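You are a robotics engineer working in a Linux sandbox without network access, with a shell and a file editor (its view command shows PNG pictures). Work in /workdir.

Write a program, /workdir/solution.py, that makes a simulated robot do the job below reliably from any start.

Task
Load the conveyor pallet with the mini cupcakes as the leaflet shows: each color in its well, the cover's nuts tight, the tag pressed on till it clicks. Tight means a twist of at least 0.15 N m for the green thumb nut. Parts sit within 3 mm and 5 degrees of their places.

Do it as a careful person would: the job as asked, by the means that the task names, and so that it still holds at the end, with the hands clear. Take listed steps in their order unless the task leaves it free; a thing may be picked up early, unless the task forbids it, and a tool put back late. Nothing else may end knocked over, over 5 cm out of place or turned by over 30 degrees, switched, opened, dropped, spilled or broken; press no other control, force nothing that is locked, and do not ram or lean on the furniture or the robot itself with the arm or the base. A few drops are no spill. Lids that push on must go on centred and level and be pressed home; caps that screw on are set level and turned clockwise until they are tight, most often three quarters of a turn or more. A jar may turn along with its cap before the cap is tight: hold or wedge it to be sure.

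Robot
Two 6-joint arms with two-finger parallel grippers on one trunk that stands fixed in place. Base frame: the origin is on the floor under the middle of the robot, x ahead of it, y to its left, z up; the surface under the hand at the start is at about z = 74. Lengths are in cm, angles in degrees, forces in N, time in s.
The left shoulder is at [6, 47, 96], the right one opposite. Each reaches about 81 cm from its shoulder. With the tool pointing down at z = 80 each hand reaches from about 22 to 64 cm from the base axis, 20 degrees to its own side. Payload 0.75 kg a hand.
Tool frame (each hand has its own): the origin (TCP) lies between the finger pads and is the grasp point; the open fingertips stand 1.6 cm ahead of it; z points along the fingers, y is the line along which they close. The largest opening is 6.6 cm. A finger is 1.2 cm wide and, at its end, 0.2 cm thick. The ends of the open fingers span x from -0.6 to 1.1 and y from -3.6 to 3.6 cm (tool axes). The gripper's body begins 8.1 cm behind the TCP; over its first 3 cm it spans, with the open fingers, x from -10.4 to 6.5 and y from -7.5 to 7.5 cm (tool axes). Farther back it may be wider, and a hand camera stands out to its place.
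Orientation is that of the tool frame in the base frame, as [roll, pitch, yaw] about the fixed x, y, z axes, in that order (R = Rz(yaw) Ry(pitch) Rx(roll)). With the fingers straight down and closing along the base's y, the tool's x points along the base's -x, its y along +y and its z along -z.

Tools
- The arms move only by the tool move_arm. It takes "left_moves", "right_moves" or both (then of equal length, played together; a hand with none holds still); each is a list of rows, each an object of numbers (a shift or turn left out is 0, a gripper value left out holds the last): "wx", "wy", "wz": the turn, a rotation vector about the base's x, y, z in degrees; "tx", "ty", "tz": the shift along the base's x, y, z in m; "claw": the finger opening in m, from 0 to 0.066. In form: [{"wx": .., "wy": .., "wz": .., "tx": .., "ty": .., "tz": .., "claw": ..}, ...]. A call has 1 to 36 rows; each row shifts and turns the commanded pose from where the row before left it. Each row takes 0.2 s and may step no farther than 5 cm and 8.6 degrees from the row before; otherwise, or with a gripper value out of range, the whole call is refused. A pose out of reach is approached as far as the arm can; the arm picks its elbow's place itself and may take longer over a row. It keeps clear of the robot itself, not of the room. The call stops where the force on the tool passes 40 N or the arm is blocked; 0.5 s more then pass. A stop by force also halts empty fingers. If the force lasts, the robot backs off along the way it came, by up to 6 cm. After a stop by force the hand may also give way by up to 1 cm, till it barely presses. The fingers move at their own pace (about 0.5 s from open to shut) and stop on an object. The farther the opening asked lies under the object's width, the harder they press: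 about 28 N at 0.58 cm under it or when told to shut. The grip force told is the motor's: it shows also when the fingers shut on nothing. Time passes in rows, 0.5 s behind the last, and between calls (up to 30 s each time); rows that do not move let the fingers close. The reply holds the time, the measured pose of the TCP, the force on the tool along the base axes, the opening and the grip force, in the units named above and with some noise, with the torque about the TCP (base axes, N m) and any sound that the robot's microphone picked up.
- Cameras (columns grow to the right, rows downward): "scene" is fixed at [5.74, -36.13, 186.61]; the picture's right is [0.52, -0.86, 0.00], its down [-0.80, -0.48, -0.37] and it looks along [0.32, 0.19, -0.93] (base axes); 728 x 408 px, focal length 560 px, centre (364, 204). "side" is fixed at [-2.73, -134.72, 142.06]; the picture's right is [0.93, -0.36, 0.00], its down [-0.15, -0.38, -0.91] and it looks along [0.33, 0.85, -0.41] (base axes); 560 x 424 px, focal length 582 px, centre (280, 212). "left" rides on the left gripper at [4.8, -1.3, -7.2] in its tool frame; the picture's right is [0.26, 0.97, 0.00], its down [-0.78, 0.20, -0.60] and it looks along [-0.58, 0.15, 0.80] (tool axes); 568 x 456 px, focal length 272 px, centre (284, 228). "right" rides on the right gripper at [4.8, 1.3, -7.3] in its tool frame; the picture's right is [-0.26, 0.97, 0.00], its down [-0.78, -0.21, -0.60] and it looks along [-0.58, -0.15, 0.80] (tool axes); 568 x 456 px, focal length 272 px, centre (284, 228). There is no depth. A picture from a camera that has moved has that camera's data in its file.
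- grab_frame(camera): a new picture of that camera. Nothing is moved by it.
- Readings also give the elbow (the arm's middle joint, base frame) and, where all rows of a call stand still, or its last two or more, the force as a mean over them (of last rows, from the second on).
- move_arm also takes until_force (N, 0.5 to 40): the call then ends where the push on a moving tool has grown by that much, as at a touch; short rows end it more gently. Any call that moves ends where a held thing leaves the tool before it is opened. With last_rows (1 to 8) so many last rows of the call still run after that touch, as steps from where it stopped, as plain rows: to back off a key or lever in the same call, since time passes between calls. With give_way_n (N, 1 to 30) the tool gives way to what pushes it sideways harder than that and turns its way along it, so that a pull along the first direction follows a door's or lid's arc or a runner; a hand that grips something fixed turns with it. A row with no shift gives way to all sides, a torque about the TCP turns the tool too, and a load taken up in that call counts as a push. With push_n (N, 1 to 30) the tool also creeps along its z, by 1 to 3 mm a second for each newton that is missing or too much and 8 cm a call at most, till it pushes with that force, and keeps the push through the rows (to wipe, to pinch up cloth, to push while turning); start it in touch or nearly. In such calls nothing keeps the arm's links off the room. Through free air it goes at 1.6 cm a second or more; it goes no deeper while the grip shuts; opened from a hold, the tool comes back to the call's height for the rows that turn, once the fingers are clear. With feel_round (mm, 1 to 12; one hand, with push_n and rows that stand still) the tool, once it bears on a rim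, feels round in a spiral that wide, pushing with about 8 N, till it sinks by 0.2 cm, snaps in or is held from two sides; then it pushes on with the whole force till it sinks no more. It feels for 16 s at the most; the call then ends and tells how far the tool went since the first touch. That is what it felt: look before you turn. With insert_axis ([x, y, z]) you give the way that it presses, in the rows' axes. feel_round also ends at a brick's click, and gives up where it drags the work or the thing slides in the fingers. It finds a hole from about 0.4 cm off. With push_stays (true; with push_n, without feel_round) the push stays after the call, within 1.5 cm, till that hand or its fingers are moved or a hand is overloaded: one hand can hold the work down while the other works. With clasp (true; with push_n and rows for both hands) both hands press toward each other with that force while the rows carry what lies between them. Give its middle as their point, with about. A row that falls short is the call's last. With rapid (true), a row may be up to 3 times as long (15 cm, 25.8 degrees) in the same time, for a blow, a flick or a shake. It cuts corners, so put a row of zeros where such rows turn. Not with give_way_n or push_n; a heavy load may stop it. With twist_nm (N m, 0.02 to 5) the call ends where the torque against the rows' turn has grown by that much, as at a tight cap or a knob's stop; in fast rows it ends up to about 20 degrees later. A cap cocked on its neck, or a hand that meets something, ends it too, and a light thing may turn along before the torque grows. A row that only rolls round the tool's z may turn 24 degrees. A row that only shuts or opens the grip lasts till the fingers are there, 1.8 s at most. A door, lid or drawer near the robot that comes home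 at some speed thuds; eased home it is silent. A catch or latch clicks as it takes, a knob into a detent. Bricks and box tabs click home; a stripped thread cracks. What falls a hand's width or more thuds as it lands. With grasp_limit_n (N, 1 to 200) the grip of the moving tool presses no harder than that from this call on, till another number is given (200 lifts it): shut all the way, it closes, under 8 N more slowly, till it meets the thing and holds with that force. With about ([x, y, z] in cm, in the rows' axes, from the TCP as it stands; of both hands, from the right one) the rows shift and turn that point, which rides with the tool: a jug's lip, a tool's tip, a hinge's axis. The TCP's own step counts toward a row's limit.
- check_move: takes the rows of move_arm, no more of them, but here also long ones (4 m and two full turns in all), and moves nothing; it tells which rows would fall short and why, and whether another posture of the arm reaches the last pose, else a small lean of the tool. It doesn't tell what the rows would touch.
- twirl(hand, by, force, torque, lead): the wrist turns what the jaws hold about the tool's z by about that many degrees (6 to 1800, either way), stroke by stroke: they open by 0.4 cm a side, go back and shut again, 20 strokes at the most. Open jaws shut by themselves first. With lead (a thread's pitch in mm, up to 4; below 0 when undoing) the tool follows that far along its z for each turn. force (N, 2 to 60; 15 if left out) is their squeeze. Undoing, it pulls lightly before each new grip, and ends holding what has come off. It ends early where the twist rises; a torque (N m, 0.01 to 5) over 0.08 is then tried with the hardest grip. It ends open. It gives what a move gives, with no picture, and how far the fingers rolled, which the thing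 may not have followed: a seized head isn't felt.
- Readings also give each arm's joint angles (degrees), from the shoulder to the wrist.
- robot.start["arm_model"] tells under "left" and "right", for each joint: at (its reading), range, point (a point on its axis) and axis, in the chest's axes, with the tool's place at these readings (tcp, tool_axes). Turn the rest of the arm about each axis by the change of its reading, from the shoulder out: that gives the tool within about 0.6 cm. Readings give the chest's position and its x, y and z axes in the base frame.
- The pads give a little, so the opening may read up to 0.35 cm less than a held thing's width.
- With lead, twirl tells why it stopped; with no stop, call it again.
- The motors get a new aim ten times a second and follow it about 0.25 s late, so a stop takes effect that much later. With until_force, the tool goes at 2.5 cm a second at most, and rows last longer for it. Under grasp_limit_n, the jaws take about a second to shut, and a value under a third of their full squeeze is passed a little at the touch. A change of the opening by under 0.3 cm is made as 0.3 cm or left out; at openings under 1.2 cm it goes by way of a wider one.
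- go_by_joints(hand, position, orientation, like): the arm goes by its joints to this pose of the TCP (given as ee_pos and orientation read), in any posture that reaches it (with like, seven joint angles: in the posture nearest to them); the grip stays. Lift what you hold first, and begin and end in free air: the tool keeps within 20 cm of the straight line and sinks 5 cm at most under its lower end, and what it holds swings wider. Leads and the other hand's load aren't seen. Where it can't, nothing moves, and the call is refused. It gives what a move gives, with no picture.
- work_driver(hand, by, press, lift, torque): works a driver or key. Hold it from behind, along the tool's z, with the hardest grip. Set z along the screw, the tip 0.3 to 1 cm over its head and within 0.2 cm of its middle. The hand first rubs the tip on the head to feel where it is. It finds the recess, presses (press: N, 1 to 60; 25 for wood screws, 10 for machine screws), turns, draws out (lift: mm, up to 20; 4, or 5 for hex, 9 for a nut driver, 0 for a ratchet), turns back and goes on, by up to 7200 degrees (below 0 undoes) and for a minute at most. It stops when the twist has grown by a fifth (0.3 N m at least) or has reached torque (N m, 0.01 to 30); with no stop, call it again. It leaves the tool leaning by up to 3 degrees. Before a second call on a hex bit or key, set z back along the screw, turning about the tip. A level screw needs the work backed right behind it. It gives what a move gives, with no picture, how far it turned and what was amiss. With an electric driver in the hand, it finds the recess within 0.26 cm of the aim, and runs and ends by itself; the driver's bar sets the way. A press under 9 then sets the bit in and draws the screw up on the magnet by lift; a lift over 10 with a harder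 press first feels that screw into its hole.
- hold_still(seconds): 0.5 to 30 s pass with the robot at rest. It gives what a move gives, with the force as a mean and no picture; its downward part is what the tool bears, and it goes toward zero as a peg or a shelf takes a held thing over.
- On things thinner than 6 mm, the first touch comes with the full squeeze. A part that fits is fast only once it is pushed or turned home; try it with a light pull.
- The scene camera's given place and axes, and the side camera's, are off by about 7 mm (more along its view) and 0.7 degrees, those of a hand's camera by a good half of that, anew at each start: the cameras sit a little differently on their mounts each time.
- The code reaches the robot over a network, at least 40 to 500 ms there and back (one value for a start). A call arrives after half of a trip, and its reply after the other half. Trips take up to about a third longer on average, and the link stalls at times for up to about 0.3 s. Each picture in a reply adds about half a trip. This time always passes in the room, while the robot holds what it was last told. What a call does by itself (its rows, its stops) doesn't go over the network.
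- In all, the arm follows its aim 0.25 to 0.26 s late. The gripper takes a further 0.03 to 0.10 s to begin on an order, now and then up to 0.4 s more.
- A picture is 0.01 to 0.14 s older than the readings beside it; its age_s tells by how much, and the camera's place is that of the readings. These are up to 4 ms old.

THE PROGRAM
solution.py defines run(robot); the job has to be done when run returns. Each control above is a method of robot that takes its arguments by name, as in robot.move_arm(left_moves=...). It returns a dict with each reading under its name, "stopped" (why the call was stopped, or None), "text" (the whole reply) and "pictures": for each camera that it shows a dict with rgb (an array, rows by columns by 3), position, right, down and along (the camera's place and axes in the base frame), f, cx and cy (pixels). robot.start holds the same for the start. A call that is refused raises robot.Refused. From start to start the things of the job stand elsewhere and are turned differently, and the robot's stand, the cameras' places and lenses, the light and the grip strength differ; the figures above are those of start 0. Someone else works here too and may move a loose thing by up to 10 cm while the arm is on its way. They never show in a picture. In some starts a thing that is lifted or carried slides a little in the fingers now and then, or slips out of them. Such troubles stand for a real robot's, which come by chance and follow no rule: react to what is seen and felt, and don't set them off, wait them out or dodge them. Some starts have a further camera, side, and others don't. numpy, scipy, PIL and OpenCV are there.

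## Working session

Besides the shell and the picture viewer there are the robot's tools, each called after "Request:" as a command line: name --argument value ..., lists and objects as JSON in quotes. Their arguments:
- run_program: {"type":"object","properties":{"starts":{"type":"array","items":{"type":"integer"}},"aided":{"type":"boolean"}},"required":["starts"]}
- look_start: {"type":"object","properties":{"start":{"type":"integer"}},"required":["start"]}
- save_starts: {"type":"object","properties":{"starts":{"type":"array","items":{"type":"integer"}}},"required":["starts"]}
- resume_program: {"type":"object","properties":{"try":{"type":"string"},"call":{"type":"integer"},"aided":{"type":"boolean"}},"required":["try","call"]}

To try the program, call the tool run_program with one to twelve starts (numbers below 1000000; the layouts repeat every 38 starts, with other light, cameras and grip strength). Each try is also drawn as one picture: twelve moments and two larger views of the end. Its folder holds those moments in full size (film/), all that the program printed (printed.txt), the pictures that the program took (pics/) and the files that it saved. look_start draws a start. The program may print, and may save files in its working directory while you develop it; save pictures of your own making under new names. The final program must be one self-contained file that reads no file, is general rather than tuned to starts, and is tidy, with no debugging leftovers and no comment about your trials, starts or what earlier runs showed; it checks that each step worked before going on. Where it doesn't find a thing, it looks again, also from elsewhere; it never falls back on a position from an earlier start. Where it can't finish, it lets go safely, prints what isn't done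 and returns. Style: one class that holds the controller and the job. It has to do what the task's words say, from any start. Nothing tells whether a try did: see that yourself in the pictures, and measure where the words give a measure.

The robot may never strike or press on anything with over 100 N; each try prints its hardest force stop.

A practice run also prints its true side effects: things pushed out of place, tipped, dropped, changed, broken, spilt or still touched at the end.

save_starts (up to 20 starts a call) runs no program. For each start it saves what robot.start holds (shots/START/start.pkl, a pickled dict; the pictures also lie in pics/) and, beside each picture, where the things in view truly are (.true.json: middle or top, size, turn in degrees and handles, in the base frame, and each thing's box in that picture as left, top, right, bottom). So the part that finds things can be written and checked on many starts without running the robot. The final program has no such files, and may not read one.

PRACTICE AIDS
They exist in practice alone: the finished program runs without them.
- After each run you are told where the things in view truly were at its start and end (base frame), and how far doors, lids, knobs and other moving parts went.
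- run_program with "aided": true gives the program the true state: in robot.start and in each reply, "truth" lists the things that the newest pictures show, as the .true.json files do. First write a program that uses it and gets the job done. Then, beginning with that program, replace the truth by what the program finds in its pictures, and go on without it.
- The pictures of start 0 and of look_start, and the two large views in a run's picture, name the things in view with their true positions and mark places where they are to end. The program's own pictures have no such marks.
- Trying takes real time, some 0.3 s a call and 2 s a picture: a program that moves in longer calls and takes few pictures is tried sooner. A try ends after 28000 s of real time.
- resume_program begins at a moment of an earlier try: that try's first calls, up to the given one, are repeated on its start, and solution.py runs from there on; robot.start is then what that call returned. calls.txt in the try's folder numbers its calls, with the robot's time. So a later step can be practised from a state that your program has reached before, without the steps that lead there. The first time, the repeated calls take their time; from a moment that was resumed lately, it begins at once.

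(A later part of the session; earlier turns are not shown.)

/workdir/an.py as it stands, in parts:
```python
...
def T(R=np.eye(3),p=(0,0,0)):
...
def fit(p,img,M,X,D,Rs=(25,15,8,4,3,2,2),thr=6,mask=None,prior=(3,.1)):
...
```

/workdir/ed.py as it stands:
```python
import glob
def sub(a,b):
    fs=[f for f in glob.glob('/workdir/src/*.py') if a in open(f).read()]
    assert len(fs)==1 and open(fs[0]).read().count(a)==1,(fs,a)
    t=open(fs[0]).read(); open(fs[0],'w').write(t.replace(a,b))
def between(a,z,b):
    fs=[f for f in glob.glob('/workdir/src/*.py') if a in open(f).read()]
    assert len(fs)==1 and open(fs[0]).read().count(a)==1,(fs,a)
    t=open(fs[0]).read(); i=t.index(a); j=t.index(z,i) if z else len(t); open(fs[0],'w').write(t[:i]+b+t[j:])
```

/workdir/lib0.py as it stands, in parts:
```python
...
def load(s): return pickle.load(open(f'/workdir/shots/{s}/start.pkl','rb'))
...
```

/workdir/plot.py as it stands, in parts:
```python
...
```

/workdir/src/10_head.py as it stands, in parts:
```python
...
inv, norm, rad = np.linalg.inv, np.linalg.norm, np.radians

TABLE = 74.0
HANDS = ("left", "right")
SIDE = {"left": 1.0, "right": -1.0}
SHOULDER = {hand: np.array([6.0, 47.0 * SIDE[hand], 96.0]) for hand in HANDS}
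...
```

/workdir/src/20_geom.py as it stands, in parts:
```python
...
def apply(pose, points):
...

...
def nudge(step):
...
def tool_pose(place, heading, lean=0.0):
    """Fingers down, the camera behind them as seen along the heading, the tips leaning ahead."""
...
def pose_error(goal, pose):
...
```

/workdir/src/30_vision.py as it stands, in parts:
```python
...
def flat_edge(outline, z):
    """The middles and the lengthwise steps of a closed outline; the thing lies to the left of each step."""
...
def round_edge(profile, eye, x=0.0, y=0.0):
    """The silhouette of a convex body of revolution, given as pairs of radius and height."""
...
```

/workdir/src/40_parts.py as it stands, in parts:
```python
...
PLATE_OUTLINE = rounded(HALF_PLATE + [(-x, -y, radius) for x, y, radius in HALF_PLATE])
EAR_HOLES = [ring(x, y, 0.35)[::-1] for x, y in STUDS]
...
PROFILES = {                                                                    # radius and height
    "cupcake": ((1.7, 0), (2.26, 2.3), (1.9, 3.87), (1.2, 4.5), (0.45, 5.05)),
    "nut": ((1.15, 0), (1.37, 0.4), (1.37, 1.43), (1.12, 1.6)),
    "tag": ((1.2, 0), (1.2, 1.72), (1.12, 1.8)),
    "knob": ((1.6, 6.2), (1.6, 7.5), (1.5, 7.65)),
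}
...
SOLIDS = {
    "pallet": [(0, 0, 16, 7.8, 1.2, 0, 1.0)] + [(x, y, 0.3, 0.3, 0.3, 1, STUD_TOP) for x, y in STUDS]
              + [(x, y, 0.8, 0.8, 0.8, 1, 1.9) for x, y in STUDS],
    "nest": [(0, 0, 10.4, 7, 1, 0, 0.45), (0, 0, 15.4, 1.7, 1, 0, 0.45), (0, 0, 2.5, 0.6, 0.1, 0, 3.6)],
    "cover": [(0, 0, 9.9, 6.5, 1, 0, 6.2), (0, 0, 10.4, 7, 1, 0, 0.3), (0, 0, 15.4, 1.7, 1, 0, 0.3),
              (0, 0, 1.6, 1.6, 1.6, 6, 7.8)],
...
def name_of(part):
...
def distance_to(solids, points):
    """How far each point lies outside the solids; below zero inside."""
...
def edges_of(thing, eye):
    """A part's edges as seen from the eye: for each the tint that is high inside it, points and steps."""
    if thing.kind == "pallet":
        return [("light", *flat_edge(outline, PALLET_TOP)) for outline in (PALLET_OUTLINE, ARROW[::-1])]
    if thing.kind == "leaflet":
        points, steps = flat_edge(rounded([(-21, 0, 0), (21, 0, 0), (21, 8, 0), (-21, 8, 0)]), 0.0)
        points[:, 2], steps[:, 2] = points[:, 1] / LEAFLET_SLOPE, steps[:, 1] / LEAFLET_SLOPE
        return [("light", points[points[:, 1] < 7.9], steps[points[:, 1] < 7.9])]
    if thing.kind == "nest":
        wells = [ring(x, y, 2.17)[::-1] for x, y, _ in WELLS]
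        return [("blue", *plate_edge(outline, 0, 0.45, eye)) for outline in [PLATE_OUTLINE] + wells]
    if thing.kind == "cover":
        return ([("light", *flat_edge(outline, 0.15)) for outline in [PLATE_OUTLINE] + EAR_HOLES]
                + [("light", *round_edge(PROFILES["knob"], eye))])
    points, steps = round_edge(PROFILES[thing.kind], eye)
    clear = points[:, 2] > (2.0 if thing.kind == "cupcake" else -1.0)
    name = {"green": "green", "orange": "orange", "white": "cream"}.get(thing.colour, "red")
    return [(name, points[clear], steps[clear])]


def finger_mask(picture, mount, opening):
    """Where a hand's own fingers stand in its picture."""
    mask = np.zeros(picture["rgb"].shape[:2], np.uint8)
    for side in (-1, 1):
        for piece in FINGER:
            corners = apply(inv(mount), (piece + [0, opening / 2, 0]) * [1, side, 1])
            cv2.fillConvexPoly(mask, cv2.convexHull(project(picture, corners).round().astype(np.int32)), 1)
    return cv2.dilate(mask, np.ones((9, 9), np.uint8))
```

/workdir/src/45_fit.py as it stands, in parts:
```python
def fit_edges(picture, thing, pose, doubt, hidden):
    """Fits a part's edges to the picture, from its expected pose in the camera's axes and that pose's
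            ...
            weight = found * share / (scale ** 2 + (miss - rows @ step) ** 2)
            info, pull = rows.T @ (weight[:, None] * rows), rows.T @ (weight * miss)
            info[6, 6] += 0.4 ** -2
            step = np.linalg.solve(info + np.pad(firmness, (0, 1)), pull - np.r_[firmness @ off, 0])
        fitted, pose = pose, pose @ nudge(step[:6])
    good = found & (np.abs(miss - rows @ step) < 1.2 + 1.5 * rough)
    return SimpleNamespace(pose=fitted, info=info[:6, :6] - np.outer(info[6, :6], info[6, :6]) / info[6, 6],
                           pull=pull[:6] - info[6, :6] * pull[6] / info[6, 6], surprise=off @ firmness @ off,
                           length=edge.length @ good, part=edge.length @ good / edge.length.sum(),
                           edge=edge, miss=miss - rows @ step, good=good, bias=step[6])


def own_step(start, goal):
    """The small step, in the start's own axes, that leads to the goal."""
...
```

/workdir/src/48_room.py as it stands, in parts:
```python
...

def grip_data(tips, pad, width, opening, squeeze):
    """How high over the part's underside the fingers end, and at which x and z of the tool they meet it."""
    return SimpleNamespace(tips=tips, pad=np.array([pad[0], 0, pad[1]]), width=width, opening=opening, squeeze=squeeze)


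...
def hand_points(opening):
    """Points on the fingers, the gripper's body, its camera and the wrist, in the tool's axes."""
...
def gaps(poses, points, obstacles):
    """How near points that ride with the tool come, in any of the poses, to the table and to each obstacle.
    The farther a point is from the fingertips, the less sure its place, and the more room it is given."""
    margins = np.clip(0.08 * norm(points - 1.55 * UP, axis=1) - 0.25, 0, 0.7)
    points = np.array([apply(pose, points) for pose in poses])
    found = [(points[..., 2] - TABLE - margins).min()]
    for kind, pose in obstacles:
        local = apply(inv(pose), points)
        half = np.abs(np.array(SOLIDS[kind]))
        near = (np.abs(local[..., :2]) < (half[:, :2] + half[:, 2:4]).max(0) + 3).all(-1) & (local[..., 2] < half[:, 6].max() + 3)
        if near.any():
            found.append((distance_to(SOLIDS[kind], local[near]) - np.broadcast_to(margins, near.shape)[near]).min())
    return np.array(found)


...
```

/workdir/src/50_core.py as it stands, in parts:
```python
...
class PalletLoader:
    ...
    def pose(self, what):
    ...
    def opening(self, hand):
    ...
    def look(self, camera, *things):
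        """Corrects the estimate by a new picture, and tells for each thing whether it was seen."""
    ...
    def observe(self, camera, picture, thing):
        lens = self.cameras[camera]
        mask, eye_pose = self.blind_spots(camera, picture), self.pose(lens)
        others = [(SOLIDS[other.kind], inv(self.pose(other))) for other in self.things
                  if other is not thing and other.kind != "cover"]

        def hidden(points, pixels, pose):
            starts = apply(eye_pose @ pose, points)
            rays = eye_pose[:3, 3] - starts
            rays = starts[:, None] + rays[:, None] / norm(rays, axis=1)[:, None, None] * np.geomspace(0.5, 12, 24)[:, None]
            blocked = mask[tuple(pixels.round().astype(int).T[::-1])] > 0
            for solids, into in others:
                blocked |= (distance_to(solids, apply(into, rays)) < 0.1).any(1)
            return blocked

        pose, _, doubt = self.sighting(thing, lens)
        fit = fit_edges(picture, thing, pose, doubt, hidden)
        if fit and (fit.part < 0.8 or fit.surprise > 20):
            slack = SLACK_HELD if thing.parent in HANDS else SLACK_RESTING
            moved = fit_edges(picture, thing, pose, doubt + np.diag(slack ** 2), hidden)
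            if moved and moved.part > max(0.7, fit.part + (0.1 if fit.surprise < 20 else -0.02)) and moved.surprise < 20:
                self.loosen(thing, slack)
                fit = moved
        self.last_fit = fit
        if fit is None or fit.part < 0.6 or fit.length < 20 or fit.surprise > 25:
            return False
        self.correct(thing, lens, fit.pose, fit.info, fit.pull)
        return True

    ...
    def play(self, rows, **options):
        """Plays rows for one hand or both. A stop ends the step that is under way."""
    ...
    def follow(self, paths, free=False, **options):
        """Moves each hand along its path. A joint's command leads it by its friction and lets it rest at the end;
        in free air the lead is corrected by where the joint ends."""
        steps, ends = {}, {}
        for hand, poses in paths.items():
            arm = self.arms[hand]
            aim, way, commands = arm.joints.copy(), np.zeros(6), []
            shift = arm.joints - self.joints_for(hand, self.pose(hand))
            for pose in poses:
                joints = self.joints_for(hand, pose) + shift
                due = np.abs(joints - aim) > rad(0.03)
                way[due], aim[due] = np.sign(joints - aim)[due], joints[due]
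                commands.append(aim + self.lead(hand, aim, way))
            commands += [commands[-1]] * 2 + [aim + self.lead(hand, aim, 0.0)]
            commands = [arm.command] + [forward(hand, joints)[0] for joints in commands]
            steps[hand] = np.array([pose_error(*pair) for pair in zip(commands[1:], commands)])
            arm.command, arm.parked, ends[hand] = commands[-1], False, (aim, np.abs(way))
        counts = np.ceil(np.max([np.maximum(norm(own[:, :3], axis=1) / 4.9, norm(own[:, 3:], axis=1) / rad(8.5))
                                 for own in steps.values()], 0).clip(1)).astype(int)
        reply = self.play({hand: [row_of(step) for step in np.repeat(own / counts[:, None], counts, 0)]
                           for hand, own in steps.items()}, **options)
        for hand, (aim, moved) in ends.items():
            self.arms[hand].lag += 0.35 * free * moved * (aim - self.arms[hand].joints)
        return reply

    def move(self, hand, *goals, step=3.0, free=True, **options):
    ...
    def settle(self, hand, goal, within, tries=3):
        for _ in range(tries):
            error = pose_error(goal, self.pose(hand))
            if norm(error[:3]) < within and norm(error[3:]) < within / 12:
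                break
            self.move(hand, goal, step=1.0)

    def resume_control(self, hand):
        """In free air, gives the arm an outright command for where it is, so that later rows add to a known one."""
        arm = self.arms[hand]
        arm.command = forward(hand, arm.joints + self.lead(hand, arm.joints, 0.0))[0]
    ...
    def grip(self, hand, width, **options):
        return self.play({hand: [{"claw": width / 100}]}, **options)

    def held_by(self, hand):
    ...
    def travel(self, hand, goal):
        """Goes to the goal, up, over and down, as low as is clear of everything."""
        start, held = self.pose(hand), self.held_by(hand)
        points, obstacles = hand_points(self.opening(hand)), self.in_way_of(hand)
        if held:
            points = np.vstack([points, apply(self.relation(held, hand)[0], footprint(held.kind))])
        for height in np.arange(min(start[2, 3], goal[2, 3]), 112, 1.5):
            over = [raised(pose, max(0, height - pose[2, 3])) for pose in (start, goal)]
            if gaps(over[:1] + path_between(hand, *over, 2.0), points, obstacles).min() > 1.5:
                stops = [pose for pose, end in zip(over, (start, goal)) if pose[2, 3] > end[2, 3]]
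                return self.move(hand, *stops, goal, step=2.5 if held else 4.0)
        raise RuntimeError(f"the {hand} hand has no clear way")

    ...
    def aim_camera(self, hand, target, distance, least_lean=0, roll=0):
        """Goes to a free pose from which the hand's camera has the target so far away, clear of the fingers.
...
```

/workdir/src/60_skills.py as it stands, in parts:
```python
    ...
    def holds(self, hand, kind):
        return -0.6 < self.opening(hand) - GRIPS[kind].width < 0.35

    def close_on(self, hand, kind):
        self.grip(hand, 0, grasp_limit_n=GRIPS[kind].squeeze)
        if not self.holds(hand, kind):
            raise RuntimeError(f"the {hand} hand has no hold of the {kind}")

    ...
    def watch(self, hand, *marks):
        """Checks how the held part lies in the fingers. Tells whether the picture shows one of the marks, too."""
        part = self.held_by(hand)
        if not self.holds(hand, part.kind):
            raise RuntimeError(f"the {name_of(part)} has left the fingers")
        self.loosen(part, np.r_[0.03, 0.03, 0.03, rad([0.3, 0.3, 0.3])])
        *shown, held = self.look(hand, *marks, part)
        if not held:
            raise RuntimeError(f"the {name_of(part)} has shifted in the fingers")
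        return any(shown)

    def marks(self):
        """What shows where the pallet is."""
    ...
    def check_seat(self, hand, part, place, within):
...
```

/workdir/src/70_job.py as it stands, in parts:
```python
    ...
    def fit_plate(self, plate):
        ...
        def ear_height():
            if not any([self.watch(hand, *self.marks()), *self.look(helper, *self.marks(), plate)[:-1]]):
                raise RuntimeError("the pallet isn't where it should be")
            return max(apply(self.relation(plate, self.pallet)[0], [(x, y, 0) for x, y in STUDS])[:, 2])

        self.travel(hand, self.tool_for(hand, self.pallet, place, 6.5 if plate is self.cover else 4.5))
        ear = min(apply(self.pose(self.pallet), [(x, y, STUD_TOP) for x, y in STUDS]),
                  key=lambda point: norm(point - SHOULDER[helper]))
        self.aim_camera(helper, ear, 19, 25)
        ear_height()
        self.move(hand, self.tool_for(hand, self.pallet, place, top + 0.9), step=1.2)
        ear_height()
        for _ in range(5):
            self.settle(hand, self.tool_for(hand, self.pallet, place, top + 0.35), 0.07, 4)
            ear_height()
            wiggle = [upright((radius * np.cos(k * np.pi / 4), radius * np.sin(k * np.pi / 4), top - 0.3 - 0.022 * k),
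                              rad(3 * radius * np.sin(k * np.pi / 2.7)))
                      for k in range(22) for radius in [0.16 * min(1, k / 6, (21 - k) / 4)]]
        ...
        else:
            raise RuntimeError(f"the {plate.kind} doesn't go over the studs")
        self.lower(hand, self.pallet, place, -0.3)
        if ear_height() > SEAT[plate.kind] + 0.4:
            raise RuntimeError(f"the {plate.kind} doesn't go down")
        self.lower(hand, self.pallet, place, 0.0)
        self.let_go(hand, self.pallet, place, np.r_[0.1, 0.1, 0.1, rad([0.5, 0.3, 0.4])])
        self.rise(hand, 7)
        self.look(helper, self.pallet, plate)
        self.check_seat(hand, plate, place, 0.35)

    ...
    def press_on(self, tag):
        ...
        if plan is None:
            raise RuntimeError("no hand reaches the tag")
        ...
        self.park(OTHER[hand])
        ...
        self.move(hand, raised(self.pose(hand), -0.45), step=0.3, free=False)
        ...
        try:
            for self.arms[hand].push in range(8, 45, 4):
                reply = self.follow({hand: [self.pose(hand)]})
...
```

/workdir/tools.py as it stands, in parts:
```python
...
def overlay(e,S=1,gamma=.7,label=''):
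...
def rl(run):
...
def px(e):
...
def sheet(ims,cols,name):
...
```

```bash
cd /workdir && python3 - <<'E'
from tools import *
D=[d for d in pickle.load(open('runs/023_start10/body.pkl','rb')) if 'body' in d[6] and d[0]=='left' and d[1]==0]
def bound(P,d,X0,Z0,m):
    for x in np.arange(33,15,-.1):
        p=apply(tool_pose([x,0,d[2]],rad(d[4]),rad(d[3])),P)
        if np.hypot(np.maximum(p[:,0]-X0,0),np.maximum(p[:,2]-Z0,0)).min()<m: return x
    return 15
res=[]
for op in (6.6,):
  P=hand_points(op)
  for X0 in (12,14,15,16,17):
    for Z0 in (78,80,82,84,86,88):
      for m in (0.1,2,4):
        e=np.array([bound(P,d,X0,Z0,m)-d[5]-.25 for d in D]); res.append((e.std(),X0,Z0,m,e.mean(),e.min(),e.max(),e))
res.sort(key=lambda r:r[0])
for r in res[:6]: print(np.round(r[:7],2))
for d,e in zip(D,res[0][7]): print(d[2:6],round(e,1),end='; ')
E
```

```text
[ 0.83 12.   80.    4.   -2.41 -3.65  0.25]
[ 0.83 14.   80.    4.   -0.41 -1.65  2.25]
[ 0.83 15.   80.    4.    0.59 -0.65  3.25]
[ 0.83 16.   80.    4.    1.59  0.35  4.25]
[ 0.83 17.   80.    4.    2.59  1.35  5.25]
[ 0.83 14.   80.    2.   -2.74 -4.45 -0.05]
(75.9, 0, -180, np.float64(20.0)) -1.6; (75.9, 0, -150, np.float64(22.5)) -2.5; (75.9, 0, -120, np.float64(24.5)) -3.0; (75.9, 0, -90, np.float64(24.5)) -3.2; (75.9, 0, -60, np.float64(24.5)) -3.0; (75.9, 0, -30, np.float64(23.0)) -1.4; (75.9, 0, 0, np.float64(23.0)) -2.3; (75.9, 0, 30, np.float64(22.5)) -0.9; (75.9, 0, 60, np.float64(24.5)) -3.0; (75.9, 0, 90, np.float64(25.0)) -3.7; (75.9, 0, 150, np.float64(22.5)) -2.5; (78, 0, -180, np.float64(20.0)) -2.2; (78, 0, -150, np.float64(22.5)) -3.2; (78, 0, -120, np.float64(23.5)) -2.8; (78, 0, -90, np.float64(23.0)) -2.3; (78, 0, -60, np.float64(24.0)) -3.2; (78, 0, -30, np.float64(22.5)) -3.0; (78, 0, 0, np.float64(20.0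)) -2.0; (78, 0, 30, np.float64(22.5)) -3.0; (78, 0, 60, np.float64(24.0)) -3.2; (78, 0, 90, np.float64(23.0)) -2.3; (78, 0, 150, np.float64(22.5)) -3.2; (81, 0, -180, np.float64(19.0)) -2.5; (81, 0, -150, np.float64(21.0)) -3.0; (81, 0, -120, np.float64(22.5)) -3.2; (81, 0, -90, np.float64(22.5)) -2.9; (81, 0, -60, np.float64(22.5)) -2.9; (81, 0, -30, np.float64(21.5)) -3.1; (81, 0, 0, np.float64(19.0)) -2.1; (81, 0, 30, np.float64(21.5)) -3.1; (81, 0, 60, np.float64(22.5)) -2.9; (81, 0, 90, np.float64(22.5)) -2.9; (81, 0, 150, np.float64(21.5)) -3.5; (77, 18, -180, np.float64(18.0)) -1.2; (77, 18, -150, np.float64(21.0)) -2.4; (77, 18, -120, np.float64(23.0)) -2.6; (77, 18, -90, np.float64(24.5)) -3.2; (77, 18, -60, np.float64(25.5)) -2.8; (77, 18, -30, np.float64(25.5)) -1.3; (77, 18, 0, np.float64(26.0)) -2.4; (77, 18, 30, np.float64(24.0)) 0.2; (77, 18, 60, np.float64(25.5)) -2.8; (77, 30, -150, np.float64(20.0)) -1.9; (77, 30, -120, np.float64(22.5)) -2.5; (77, 30, -90, np.float64(25.0)) -2.5; (77, 30, -30, np.float64(26.5)) -1.1; (77, 30, 0, np.float64(27.0)) -1.9; (77, 30, 30, np.float64(25.5)) -0.1; 
```

```bash
cd /workdir && grep -h -E "^t[0-9]+ (travel<fit_plate|fit_plate<|settle<fit_plate|lower<fit_plate|take<fetch<fit_plate)|== fit_plate" runs/021_start7/log.txt runs/021_start9/log.txt | cut -c1-150 | head -70; python3 - <<'E'
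import json
t=json.load(open('/workdir/shots/9/pics/000_scene.true.json'))['things']; print(t[1], t[8])
E
```

```text
== fit_plate t156 nest
t180 take<fetch<fit_plate right [ 40.47 -51.6   79.37] err [0.01 0.02 0.22] [ 0.1 -0.2 -0.1] F [3.4, -0.2, -3.5] w 1.15 
t191 travel<fit_plate<fill right [39.32 -2.58 82.83] err [ 0.01 -0.01  0.21] [ 0.1 -0.   0. ] F [5.6, 9.2, -1.9] w 1.15 
t198 fit_plate<fill<attempt right [39.34 -2.63 81.1 ] err [-0.05 -0.01 -0.04] [-0.1  0.   0. ] F [5.3, 7.0, -1.8] w 1.15 
t201 settle<fit_plate<fill right [39.33 -2.62 80.56] err [-0.02  0.1  -0.22] [ 0.1 -0.   0.3] F [-5.7, -7.4, -1.9] w 1.15 
t202 settle<fit_plate<fill right [39.33 -2.62 80.56] err [ 0.01 -0.06  0.01] [-0.  -0.  -0.2] F [2.4, 2.8, -1.6] w 1.15 
t209 fit_plate<fill<attempt right [39.33 -2.62 79.44] err [0.07 0.11 0.16] [ 0.  -0.1 -0.1] F [1.7, 1.4, -3.2] w 1.15 
t213 lower<fit_plate<fill right [39.32 -2.61 78.07] err [-0.07 -0.05 -0.41] [-0.1  0.1  0. ] F [-4.7, -7.0, -0.4] w 1.15 
t216 lower<fit_plate<fill right [39.33 -2.62 78.37] err [ 0.03  0.05 -0.01] [ 0.2 -0.1 -0.2] F [-2.6, -2.9, -3.1] w 1.15 
== fit_plate t458 cover
t479 take<fetch<fit_plate left [44.01 32.98 85.23] err [ 0.09 -0.09  0.42] [-0.4 -0.7 -0. ] F [1.2, -0.9, -2.0] w 3.04 
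t486 travel<fit_plate<fill left [39.39 -3.05 91.23] err [-0.12  0.02  0.05] [0.2 0.3 0.1] F [8.3, -9.4, 0.4] w 3.04 
t494 fit_plate<fill<attempt left [39.37 -3.02 86.96] err [-0.   -0.14 -0.15] [-0.1  0.1  0. ] F [-7.4, 10.2, -2.4] w 3.04 
t498 settle<fit_plate<fill left [39.36 -2.99 86.43] err [-0.06  0.03 -0.04] [ 0.1  0.2 -0.2] F [4.0, -5.6, -0.8] w 3.04 
t499 settle<fit_plate<fill left [39.36 -2.99 86.43] err [ 0.03  0.   -0.06] [0.  0.  0.2] F [-7.4, 9.2, -3.2] w 3.04 
t507 fit_plate<fill<attempt left [39.36 -2.98 85.32] err [0.02 0.1  0.44] [-0.2 -0.3 -0.1] F [4.2, -6.8, -3.1] w 3.04 
t510 lower<fit_plate<fill left [39.39 -3.   84.5 ] err [-0.05  0.21 -0.31] [0.4 0.2 0. ] F [6.0, -6.2, 2.3] w 3.04 
t514 lower<fit_plate<fill left [39.45 -3.16 84.62] err [ 0.09  0.07 -0.12] [-0.1 -0.1 -0.1] F [-2.7, 1.7, -2.1] w 3.04 
== fit_plate t250 nest
t272 take<fetch<fit_plate right [ 48.04 -43.89  79.45] err [0.17 0.02 0.28] [ 0.  -0.2 -0.1] F [0.9, 0.2, -3.8] w 1.14 
t279 travel<fit_plate<fill right [41.08 -4.38 82.9 ] err [ 0.05 -0.15  0.  ] [-0.1  0.3 -0.2] F [-0.6, 1.5, -1.7] w 1.14 
t287 fit_plate<fill<attempt right [41.03 -4.44 81.11] err [0.15 0.18 0.08] [ 0.3 -0.1 -0. ] F [-6.0, -6.4, -1.9] w 1.14 
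t290 settle<fit_plate<fill right [41.   -4.45 80.54] err [ 0.06  0.04 -0.13] [ 0.1 -0.1  0. ] F [-7.6, -8.8, -1.1] w 1.14 
t292 settle<fit_plate<fill right [41.   -4.45 80.54] err [-0.12 -0.06  0.24] [-0.1  0.3 -0. ] F [3.8, 5.5, -2.0] w 1.14 
t294 settle<fit_plate<fill right [41.   -4.45 80.54] err [-0.03  0.02  0.25] [ 0.2  0.  -0. ] F [2.1, 2.4, -3.2] w 1.14 
t296 settle<fit_plate<fill right [41.   -4.45 80.54] err [0.09 0.1  0.14] [ 0.4 -0.4  0. ] F [-3.6, -5.5, -3.2] w 1.14 
t303 fit_plate<fill<attempt right [40.99 -4.47 79.44] err [ 0.05 -0.08 -0.23] [-0.2 -0.1  0. ] F [-0.9, -1.9, -2.0] w 1.13 
t307 lower<fit_plate<fill right [40.98 -4.47 78.07] err [-0.05 -0.06 -0.37] [-0.3  0.2 -0. ] F [-1.0, -1.3, -0.7] w 1.13 
t311 lower<fit_plate<fill right [40.99 -4.49 78.4 ] err [-0.   -0.12 -0.12] [-0.2  0.1  0.1] F [4.9, 6.0, -1.9] w 1.13 
== fit_plate t566 cover
t592 take<fetch<fit_plate left [38.56 34.12 85.28] err [ 0.08 -0.05  0.2 ] [-0.2 -0.1  0.1] F [0.7, 0.9, -3.8] w 3.06 
t599 travel<fit_plate<fill left [41.01 -4.7  91.27] err [ 0.26 -0.05 -0.24] [-0.1 -0.1 -0.1] F [-1.2, 1.2, -2.2] w 3.06 
t608 fit_plate<fill<attempt left [41.05 -4.73 86.94] err [0.02 0.13 0.23] [ 0.2  0.  -0.1] F [8.6, -11.1, -1.3] w 3.06 
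t612 settle<fit_plate<fill left [41.06 -4.74 86.39] err [ 0.04  0.05 -0.06] [ 0.1 -0.   0.1] F [1.0, -2.5, -1.6] w 3.06 
t614 settle<fit_plate<fill left [41.06 -4.74 86.39] err [ 0.01  0.05 -0.14] [ 0.1  0.  -0.2] F [2.7, -3.1, -1.2] w 3.06 
t616 settle<fit_plate<fill left [41.06 -4.74 86.39] err [ 0.05 -0.08  0.05] [-0.3 -0.1  0. ] F [-4.0, 6.0, -2.6] w 3.06 
t617 settle<fit_plate<fill left [41.06 -4.74 86.39] err [0.02 0.04 0.  ] [ 0.  0. -0.] F [0.3, 1.9, -2.4] w 3.06 
t626 fit_plate<fill<attempt left [41.2  -4.37 85.28] err [ 0.31  0.18 -0.1 ] [ 0.4 -0.3  0.1] F [2.7, -4.0, -1.7] w 3.06 
== fit_plate t658 cover
t678 take<fetch<fit_plate left [38.15 33.72 85.29] err [ 0.12 -0.03  0.11] [-0.1 -0.3  0.2] F [-2.1, -0.8, -4.2] w 3.07 
t685 travel<fit_plate<fill left [41.04 -4.76 91.28] err [-0.32 -0.26 -0.27] [-0.1  0.2 -0.6] F [-10.1, 14.3, -4.4] w 3.07 
t694 fit_plate<fill<attempt left [41.07 -4.79 86.95] err [-0.1  -0.09 -0.03] [-0.2 -0.1 -0.4] F [-4.9, 5.7, -2.5] w 3.06 
t699 settle<fit_plate<fill left [41.07 -4.77 86.42] err [-0.13  0.06  0.12] [ 0.1  0.1 -0.1] F [-0.1, 1.3, -2.4] w 3.06 
t700 settle<fit_plate<fill left [41.07 -4.77 86.42] err [-0.09  0.01  0.12] [-0.   0.  -0.1] F [-1.4, 2.4, -3.1] w 3.06 
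t702 settle<fit_plate<fill left [41.07 -4.77 86.42] err [-0.12  0.07  0.12] [ 0.1  0.2 -0. ] F [-1.1, 1.8, -2.5] w 3.06 
t704 settle<fit_plate<fill left [41.07 -4.77 86.42] err [-0.04  0.14  0.12] [ 0.3 -0.1 -0.2] F [6.7, -9.4, -1.4] w 3.06 
t712 fit_plate<fill<attempt left [41.07 -4.74 85.33] err [ 0.05  0.21 -0.28] [0.4 0.2 0.1] F [-2.5, 2.4, -3.8] w 3.06 
t717 settle<fit_plate<fill left [41.16 -4.19 86.21] err [0.48 0.14 0.03] [-0.4 -0.3  0.5] F [-5.3, 6.8, -3.1] w 3.06 
t719 settle<fit_plate<fill left [41.16 -4.19 86.21] err [-0.05  0.09 -0.04] [0.2 0.2 0.1] F [7.6, -10.5, -2.7] w 3.06 
t720 settle<fit_plate<fill left [41.16 -4.19 86.21] err [ 0.06 -0.03  0.02] [-0.1 -0.1  0.1] F [-2.9, 3.4, -2.5] w 3.06 
t722 settle<fit_plate<fill left [41.16 -4.19 86.21] err [ 0.06 -0.01 -0.12] [-0.1 -0.1  0.1] F [-8.3, 10.2, -3.1] w 3.06 
t731 fit_plate<fill<attempt left [41.1  -4.34 85.22] err [ 0.16  0.19 -0.16] [0.1 0.  0.1] F [-5.4, 7.5, -2.8] w 3.06 
== fit_plate t763 cover
t782 take<fetch<fit_plate left [37.76 33.78 85.25] err [-0.07 -0.03  0.01] [-0.1  0.2 -0.1] F [1.4, -0.5, -2.8] w 3.07 
t790 travel<fit_plate<fill left [41.06 -4.72 91.24] err [ 0.02 -0.12 -0.18] [-0.1  0.1 -0.1] F [-2.4, 4.0, -2.5] w 3.07 
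t798 fit_plate<fill<attempt left [41.09 -4.74 86.91] err [-0.07  0.02  0.09] [-0.2 -0.1 -0.4] F [-0.4, 0.7, -2.5] w 3.07 
t803 settle<fit_plate<fill left [41.09 -4.74 86.36] err [-0.02 -0.04  0.28] [-0.3  0.1 -0.1] F [1.0, -1.0, -3.5] w 3.07 
t805 settle<fit_plate<fill left [41.09 -4.74 86.36] err [-0.03 -0.01  0.2 ] [-0.  -0.1 -0. ] F [1.6, -1.8, -3.6] w 3.07 
t806 settle<fit_plate<fill left [41.09 -4.74 86.36] err [ 0.07 -0.09  0.12] [-0.2 -0.  -0.1] F [-6.5, 9.3, -2.4] w 3.07 
t808 settle<fit_plate<fill left [41.09 -4.74 86.36] err [ 0.05 -0.03 -0.17] [-0.3 -0.   0.1] F [-5.6, 8.5, -2.8] w 3.07 
t817 fit_plate<fill<attempt left [41.44 -4.35 85.26] err [ 0.2   0.2  -0.02] [ 0.4 -0.   0. ] F [0.8, -1.3, -2.0] w 3.07 
{'name': 'nest plate', 'centre': [48.0, -44.2, 75.8], 'size': [30.8, 14.0, 3.6], 'yaw': 13.0, 'tilt': 0, 'foot_top_z': [74.0, 77.6], 'box': [484, 85, 570, 200]} {'name': 'clear cover', 'centre': [39.0, 33.7, 77.9], 'size': [30.8, 14.0, 7.9], 'yaw': 157.0, 'tilt': 0, 'foot_top_z': [74.0, 81.9], 'box': [133, 136, 232, 230]}
```

```bash
cd /workdir && python3 - <<'E'
from ed import *
# stand
sub('''    found = [(points[..., 2] - TABLE - margins).min()]
''','''    found = [(points[..., 2] - TABLE - margins).min(), norm(np.maximum(points[..., ::2] - STAND, 0), axis=-1).min() - 4]
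''')
sub('''"""How near points that ride with the tool come, in any of the poses, to the table and to each obstacle.
    The farther''','''"""How near points that ride with the tool come, in any of the poses, to the table, the stand and each obstacle.
    The farther''')
sub('''TABLE = 74.0
''','''TABLE = 74.0
STAND = (16.2, 80.0)              # x and z of the edge of the robot's own stand, which the arms keep 4 cm from
''')
# grip
sub('''        return self.play({hand: [{"claw": width / 100}]}, **options)
''','''        """Opens or shuts the fingers, and waits till they are there or stand."""
        self.play({hand: [{"claw": width / 100}]}, **options)
        before = width
        for _ in range(5):
            if abs(self.opening(hand) - before) > 0.15:
                before = self.opening(hand)
                self.play({hand: [{}]})
''')
between('def grip_data(','TIGHT =','''def grip_data(tips, pad, width, opening, squeeze, shut=0.0):
    """How high over the part's underside the fingers end, and at which x and z of the tool they meet it."""
    return SimpleNamespace(tips=tips, pad=np.array([pad[0], 0, pad[1]]), width=width, opening=opening,
                           squeeze=squeeze, shut=shut)


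GRIPS = {
    "nest": grip_data(0.85, (0.3, 0.1), 1.15, 3.0, 200),
    "cover": grip_data(6.5, (0.3, 0.85), 3.05, 4.8, 200),
    "cupcake": grip_data(1.65, (0.25, 0.85), 4.0, 5.8, 5, shut=3.9),
    "nut": grip_data(0.3, (0.05, 0.9), 2.6, 3.9, 15),
    "tag": grip_data(0.35, (0.25, 0.9), 2.25, 3.7, 15),
    "stud": grip_data(2.6, (0.3, 0.9), 0.55, 2.4, 200),
}
''')
sub('''        return -0.6 < self.opening(hand) - GRIPS[kind].width < 0.35
''','''        return abs(self.opening(hand) - GRIPS[kind].width) < 0.4 and self.reply[hand + "_grasp_force"] > 1
''')
sub('self.grip(hand, 0, grasp_limit_n=GRIPS[kind].squeeze)','self.grip(hand, GRIPS[kind].shut, grasp_limit_n=GRIPS[kind].squeeze)')
# lag, settle, travel
sub('self.arms[hand].lag += 0.35 * free * moved * (aim - self.arms[hand].joints)','self.arms[hand].lag += 0.35 * free * moved * np.clip(aim - self.arms[hand].joints, -0.006, 0.006)')
sub('''                break
            self.move(hand, goal, step=1.0)
''','''                break
            self.move(hand, goal, step=1.0)
        if norm(pose_error(goal, self.pose(hand))[:3]) > 0.9:
            raise RuntimeError(f"the {hand} hand doesn't get to its place")
''')
sub('points, obstacles).min() > 1.5:','points, obstacles).min() > (2.8 if held else 1.5):')
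sub('range(8, 45, 4)','range(14, 100, 7)')
# vision
between('        others = [(SOLIDS[other.kind], inv(self.pose(other))) for other','        pose, _, doubt = self.sighting','''        others = [(other.kind, inv(self.pose(other))) for other in self.things if other is not thing]

        def hidden(points, pixels, pose):
            return (mask[tuple(pixels.round().astype(int).T[::-1])] > 0) | obscured(
                thing, apply(eye_pose @ pose, points), eye_pose[:3, 3], others)

''')
sub('''def finger_mask(''','''def obscured(thing, points, eye, others):
    """Which points on a part's edges are hidden from the eye or, on a pale part, have nothing dark behind them.
    The other things are given by their kind and the inverse of their pose."""
    rays = (points - eye) / norm(points - eye, axis=1)[:, None]
    lost = np.zeros(len(points), bool)
    before = points[:, None] - rays[:, None] * np.geomspace(0.5, 12, 24)[:, None]
    for kind, into in others:
        lost |= (distance_to(SOLIDS[kind][-1:] if kind == "cover" else SOLIDS[kind], apply(into, before)) < 0.1).any(1)
    if thing.kind == "cover" or thing.colour == "white":
        depths = np.geomspace(0.15, 50, 50)
        behind = points[:, None] + rays[:, None] * depths[:, None]
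        dark, pale = behind[..., 2] < TABLE, np.tile(depths == depths[-1], (len(points), 1))
        for kind, into in others:
            if kind == "nest":
                dark |= distance_to(SOLIDS[kind], apply(into, behind)) < 0
            elif kind != "cover":
                pale |= distance_to(SOLIDS[kind], apply(into, behind)) < 0.05 + 0.04 * depths
        lost |= pale[np.arange(len(points)), (dark | pale).argmax(1)]
    return lost


def finger_mask(''')
sub('''                + [("light", *round_edge(PROFILES["knob"], eye))])''','''                + [("cream", *round_edge(PROFILES["knob"], eye))])''')
sub('''        if fit is None or fit.part < 0.6 or fit.length < 20 or fit.surprise > 25:
            return False
''','''        if fit is None or fit.length < 25:
            return None
        if fit.part < 0.6 or fit.surprise > 25:
            return False
''')
sub('length=edge.length @ good, part','length=edge.length.sum(), part')
sub('''        if not held:
            raise RuntimeError(f"the {name_of(part)} has shifted''','''        if held is False:
            raise RuntimeError(f"the {name_of(part)} has shifted''')
E
cat > refit.py <<'E'
# refit.py out cols kind run:n,n
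from tools import *
def refit(e,kind,colour=None,idx=0,step=np.zeros(6),spread=np.r_[.15,.15,.15,rad([.7,.7,.7])]):
    px(e); T=[t for t in e['things'] if t[0]==kind and (colour is None or t[1]==colour)][idx]
    thing=SimpleNamespace(kind=kind,colour=T[1]); others=[(k,inv(p)) for k,c,p in e['things'] if p is not T[2]]
    mask=finger_mask(e['pic'],inv(e['tools'][e['cam']])@e['eye'],e['opening'][e['cam']]) if e['cam'] in HANDS else np.zeros(e['pic']['rgb'].shape[:2],np.uint8)
    hid=lambda points,pixels,pose:(mask[tuple(pixels.round().astype(int).T[::-1])]>0)|obscured(thing,apply(e['eye']@pose,points),e['eye'][:3,3],others)
    P=inv(e['eye'])@T[2]
    f=fit_edges(e['pic'],thing,P@nudge(step),np.diag(spread**2),hid)
    if f: f.off=own_step(P,f.pose)
    return f
if __name__=='__main__':
    import time
    a=sys.argv[1:]; ims=[]
    for x in a[3:]:
        r,ns=x.split(':'); L=rl(r)
        for n in ns.split(','):
            e=L[int(n)]; t=time.time(); f=refit(e,a[2])
            e['fits']=[(a[2],True,f and (f.edge.pixels,f.good))]
            print(x[:11],n,e['cam'],f and 'p%.2f l%d s%.0f'%(f.part,f.length,f.surprise),f and (f.off*[1,1,1,57,57,57]),'%.1fs'%(time.time()-t))
            ims.append(overlay(e,1,.8,r[-7:]+' #'+n))
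    sheet(ims,int(a[1]),a[0])
E
python3 refit.py a.png 3 cover 021_start9:110,111,112 021_start24:92 021_start10:99 021_start7:98,102,105,106
```

```text
021_start9: 110 left p0.63 l559 s15 [-0.02  0.27  0.    2.39  0.13 -0.03] 0.3s
021_start9: 111 right p0.82 l300 s4 [-0.02  0.21 -0.17  0.38  0.46 -0.12] 0.4s
021_start9: 112 left p0.59 l490 s15 [-0.04  0.26  0.    2.37  0.19 -0.08] 0.2s
021_start24 92 left p1.00 l212 s0 [ 0.01  0.02 -0.01  0.22 -0.07  0.08] 0.2s
021_start10 99 left p0.87 l673 s5 [-0.08 -0.17  0.01 -0.96  0.81 -0.19] 0.3s
021_start7: 98 right p0.82 l315 s2 [-0.09  0.12 -0.14  0.38 -0.11 -0.32] 0.4s
021_start7: 102 right p0.93 l390 s4 [-0.07  0.16 -0.1   0.74 -0.04 -0.59] 0.3s
021_start7: 105 right p0.97 l388 s0 [ 0.05  0.03  0.02  0.18 -0.22 -0.12] 0.4s
021_start7: 106 left p0.82 l318 s17 [ 0.13 -0.32 -0.2  -2.13 -0.59  0.07] 0.3s
```

View /workdir/a.png

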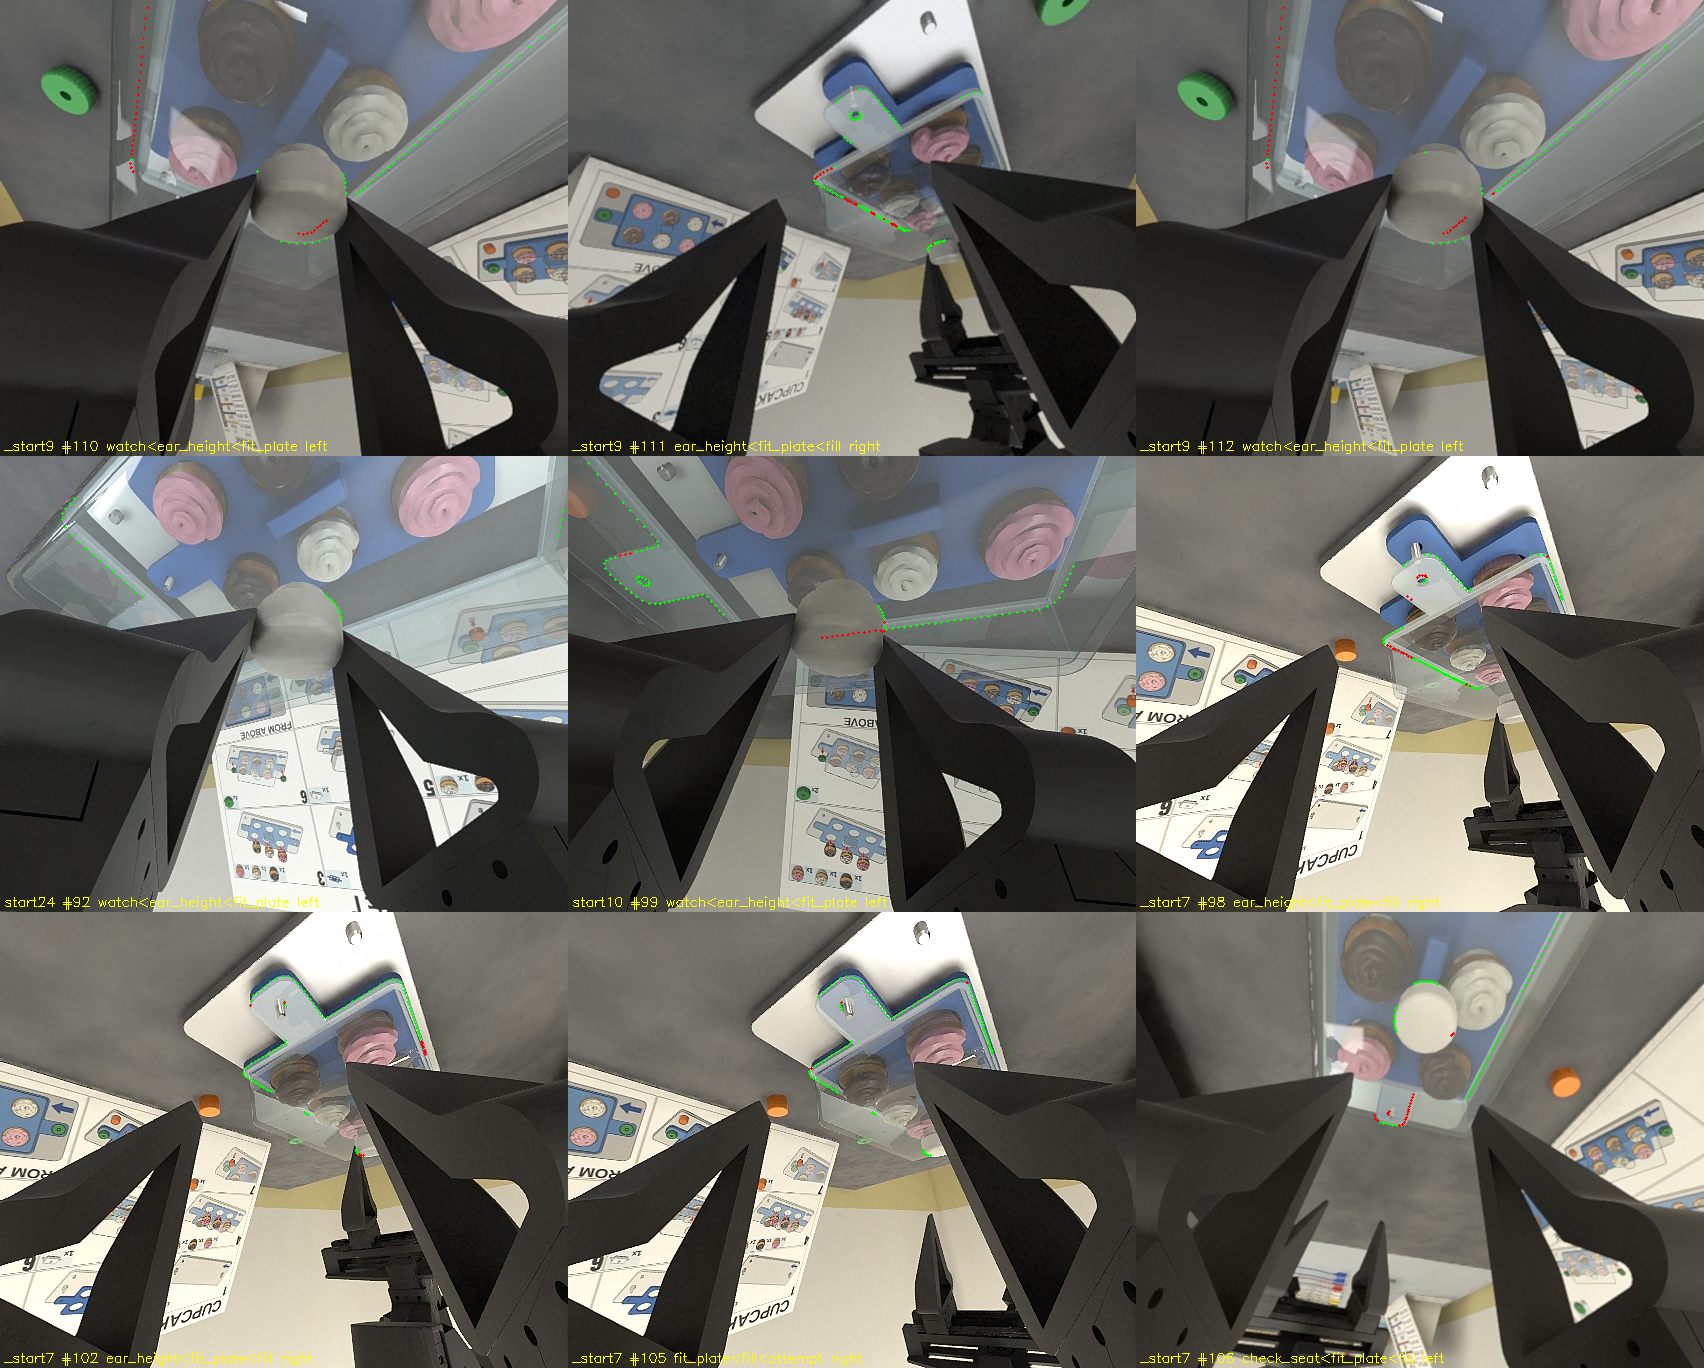

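```bash
cd /workdir && python3 - <<'E'
from ed import *
sub('< 0.05 + 0.04 * depths','< (0.7 if kind == "pallet" else 0.05) + 0.04 * depths')
sub('''        return ([("light", *flat_edge(outline, 0.15)) for outline in [PLATE_OUTLINE] + EAR_HOLES]
                + [("cream", *round_edge(PROFILES["knob"], eye))])''','''        points, steps = map(np.vstack, zip(*(flat_edge(outline, 0.15) for outline in [PLATE_OUTLINE] + EAR_HOLES)))
        clear = norm((points + (eye - points) * 7 / eye[2])[:, :2], axis=1) > 2.1          # of the knob
        return [("light", points[clear], steps[clear]), ("cream", *round_edge(PROFILES["knob"], eye))]''')
sub('''        self.aim_camera(helper, ear, 19, 25)
''','''        if not self.aim_camera(helper, ear, 19, 25):
            helper = hand
''')
sub('''        self.look(helper, self.pallet, plate)
        self.check_seat(hand, plate, place, 0.35)''','''        self.look(hand, *self.marks(), plate)
        self.check_seat(helper, plate, place, 0.35)''')
E
python3 refit.py a.png 3 cover 021_start9:104,107,108,109,110,111,112 021_start24:91,92 021_start10:98,99 021_start7:95,96,97,98,99,100,101,102,103,104,105,106; python3 refit.py a.png 3 cover 021_start9:107,110,111 021_start7:97,101,106 >/dev/null
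```

```text
021_start9: 104 left p0.96 l723 s0 [ 0.02  0.01  0.03  0.16 -0.13  0.04] 0.3s
021_start9: 107 left p0.87 l671 s0 [-0.    0.    0.01 -0.05  0.03 -0.  ] 0.2s
021_start9: 108 left p0.85 l572 s0 [ 0.02  0.01  0.01 -0.09  0.03  0.07] 0.2s
021_start9: 109 right p0.97 l143 s5 [-0.19 -0.07 -0.17 -0.06 -0.51  0.78] 0.3s
021_start9: 110 left p1.00 l299 s15 [-0.06  0.23 -0.03  2.46  0.01  0.1 ] 0.2s
021_start9: 111 right p0.79 l238 s4 [-0.07  0.22 -0.13  0.65  0.27 -0.08] 0.3s
021_start9: 112 left p1.00 l258 s15 [0.   0.29 0.03 2.32 0.12 0.  ] 0.2s
021_start24 91 left p0.93 l655 s0 [ 0.    0.    0.   -0.03  0.02 -0.  ] 0.2s
021_start24 92 left p1.00 l190 s0 [ 0.01  0.   -0.    0.16 -0.08 -0.04] 0.2s
021_start10 98 left p0.93 l853 s0 [ 0.   -0.   -0.   -0.    0.01 -0.  ] 0.2s
021_start10 99 left p0.96 l572 s5 [-0.08 -0.17  0.01 -0.95  0.82 -0.2 ] 0.2s
021_start7: 95 left p0.97 l573 s0 [ 0.01 -0.01  0.    0.14  0.06  0.04] 0.2s
021_start7: 96 right p0.97 l149 s1 [ 0.11  0.05 -0.02  0.19  0.18  0.54] 0.3s
021_start7: 97 left p0.98 l351 s1 [-0.07  0.04 -0.04 -0.13 -0.42 -0.19] 0.2s
021_start7: 98 right p0.90 l225 s0 [ 0.05 -0.01 -0.01  0.23 -0.29 -0.03] 0.3s
021_start7: 99 left p0.99 l354 s1 [-0.05  0.04 -0.03 -0.08 -0.47 -0.22] 0.2s
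021_start7: 100 right p0.88 l214 s1 [ 0.08 -0.04  0.01  0.32 -0.43  0.01] 0.3s
021_start7: 101 left p1.00 l68 s2 [-0.16 -0.03  0.1   0.12 -0.03  0.07] 0.2s
021_start7: 102 right p0.95 l264 s1 [-0.05  0.02 -0.13  0.1  -0.21 -0.12] 0.3s
021_start7: 103 left p1.00 l79 s0 [-0.05  0.06 -0.03 -0.15 -0.17 -0.  ] 0.2s
021_start7: 104 right p0.92 l333 s4 [ 0.07  0.18 -0.23  0.15  0.17 -0.05] 0.3s
021_start7: 105 right p0.93 l332 s0 [ 0.01 -0.01 -0.06 -0.22 -0.17  0.03] 0.3s
021_start7: 106 left p0.85 l298 s17 [ 0.12 -0.33 -0.19 -2.14 -0.61  0.02] 0.2s
```

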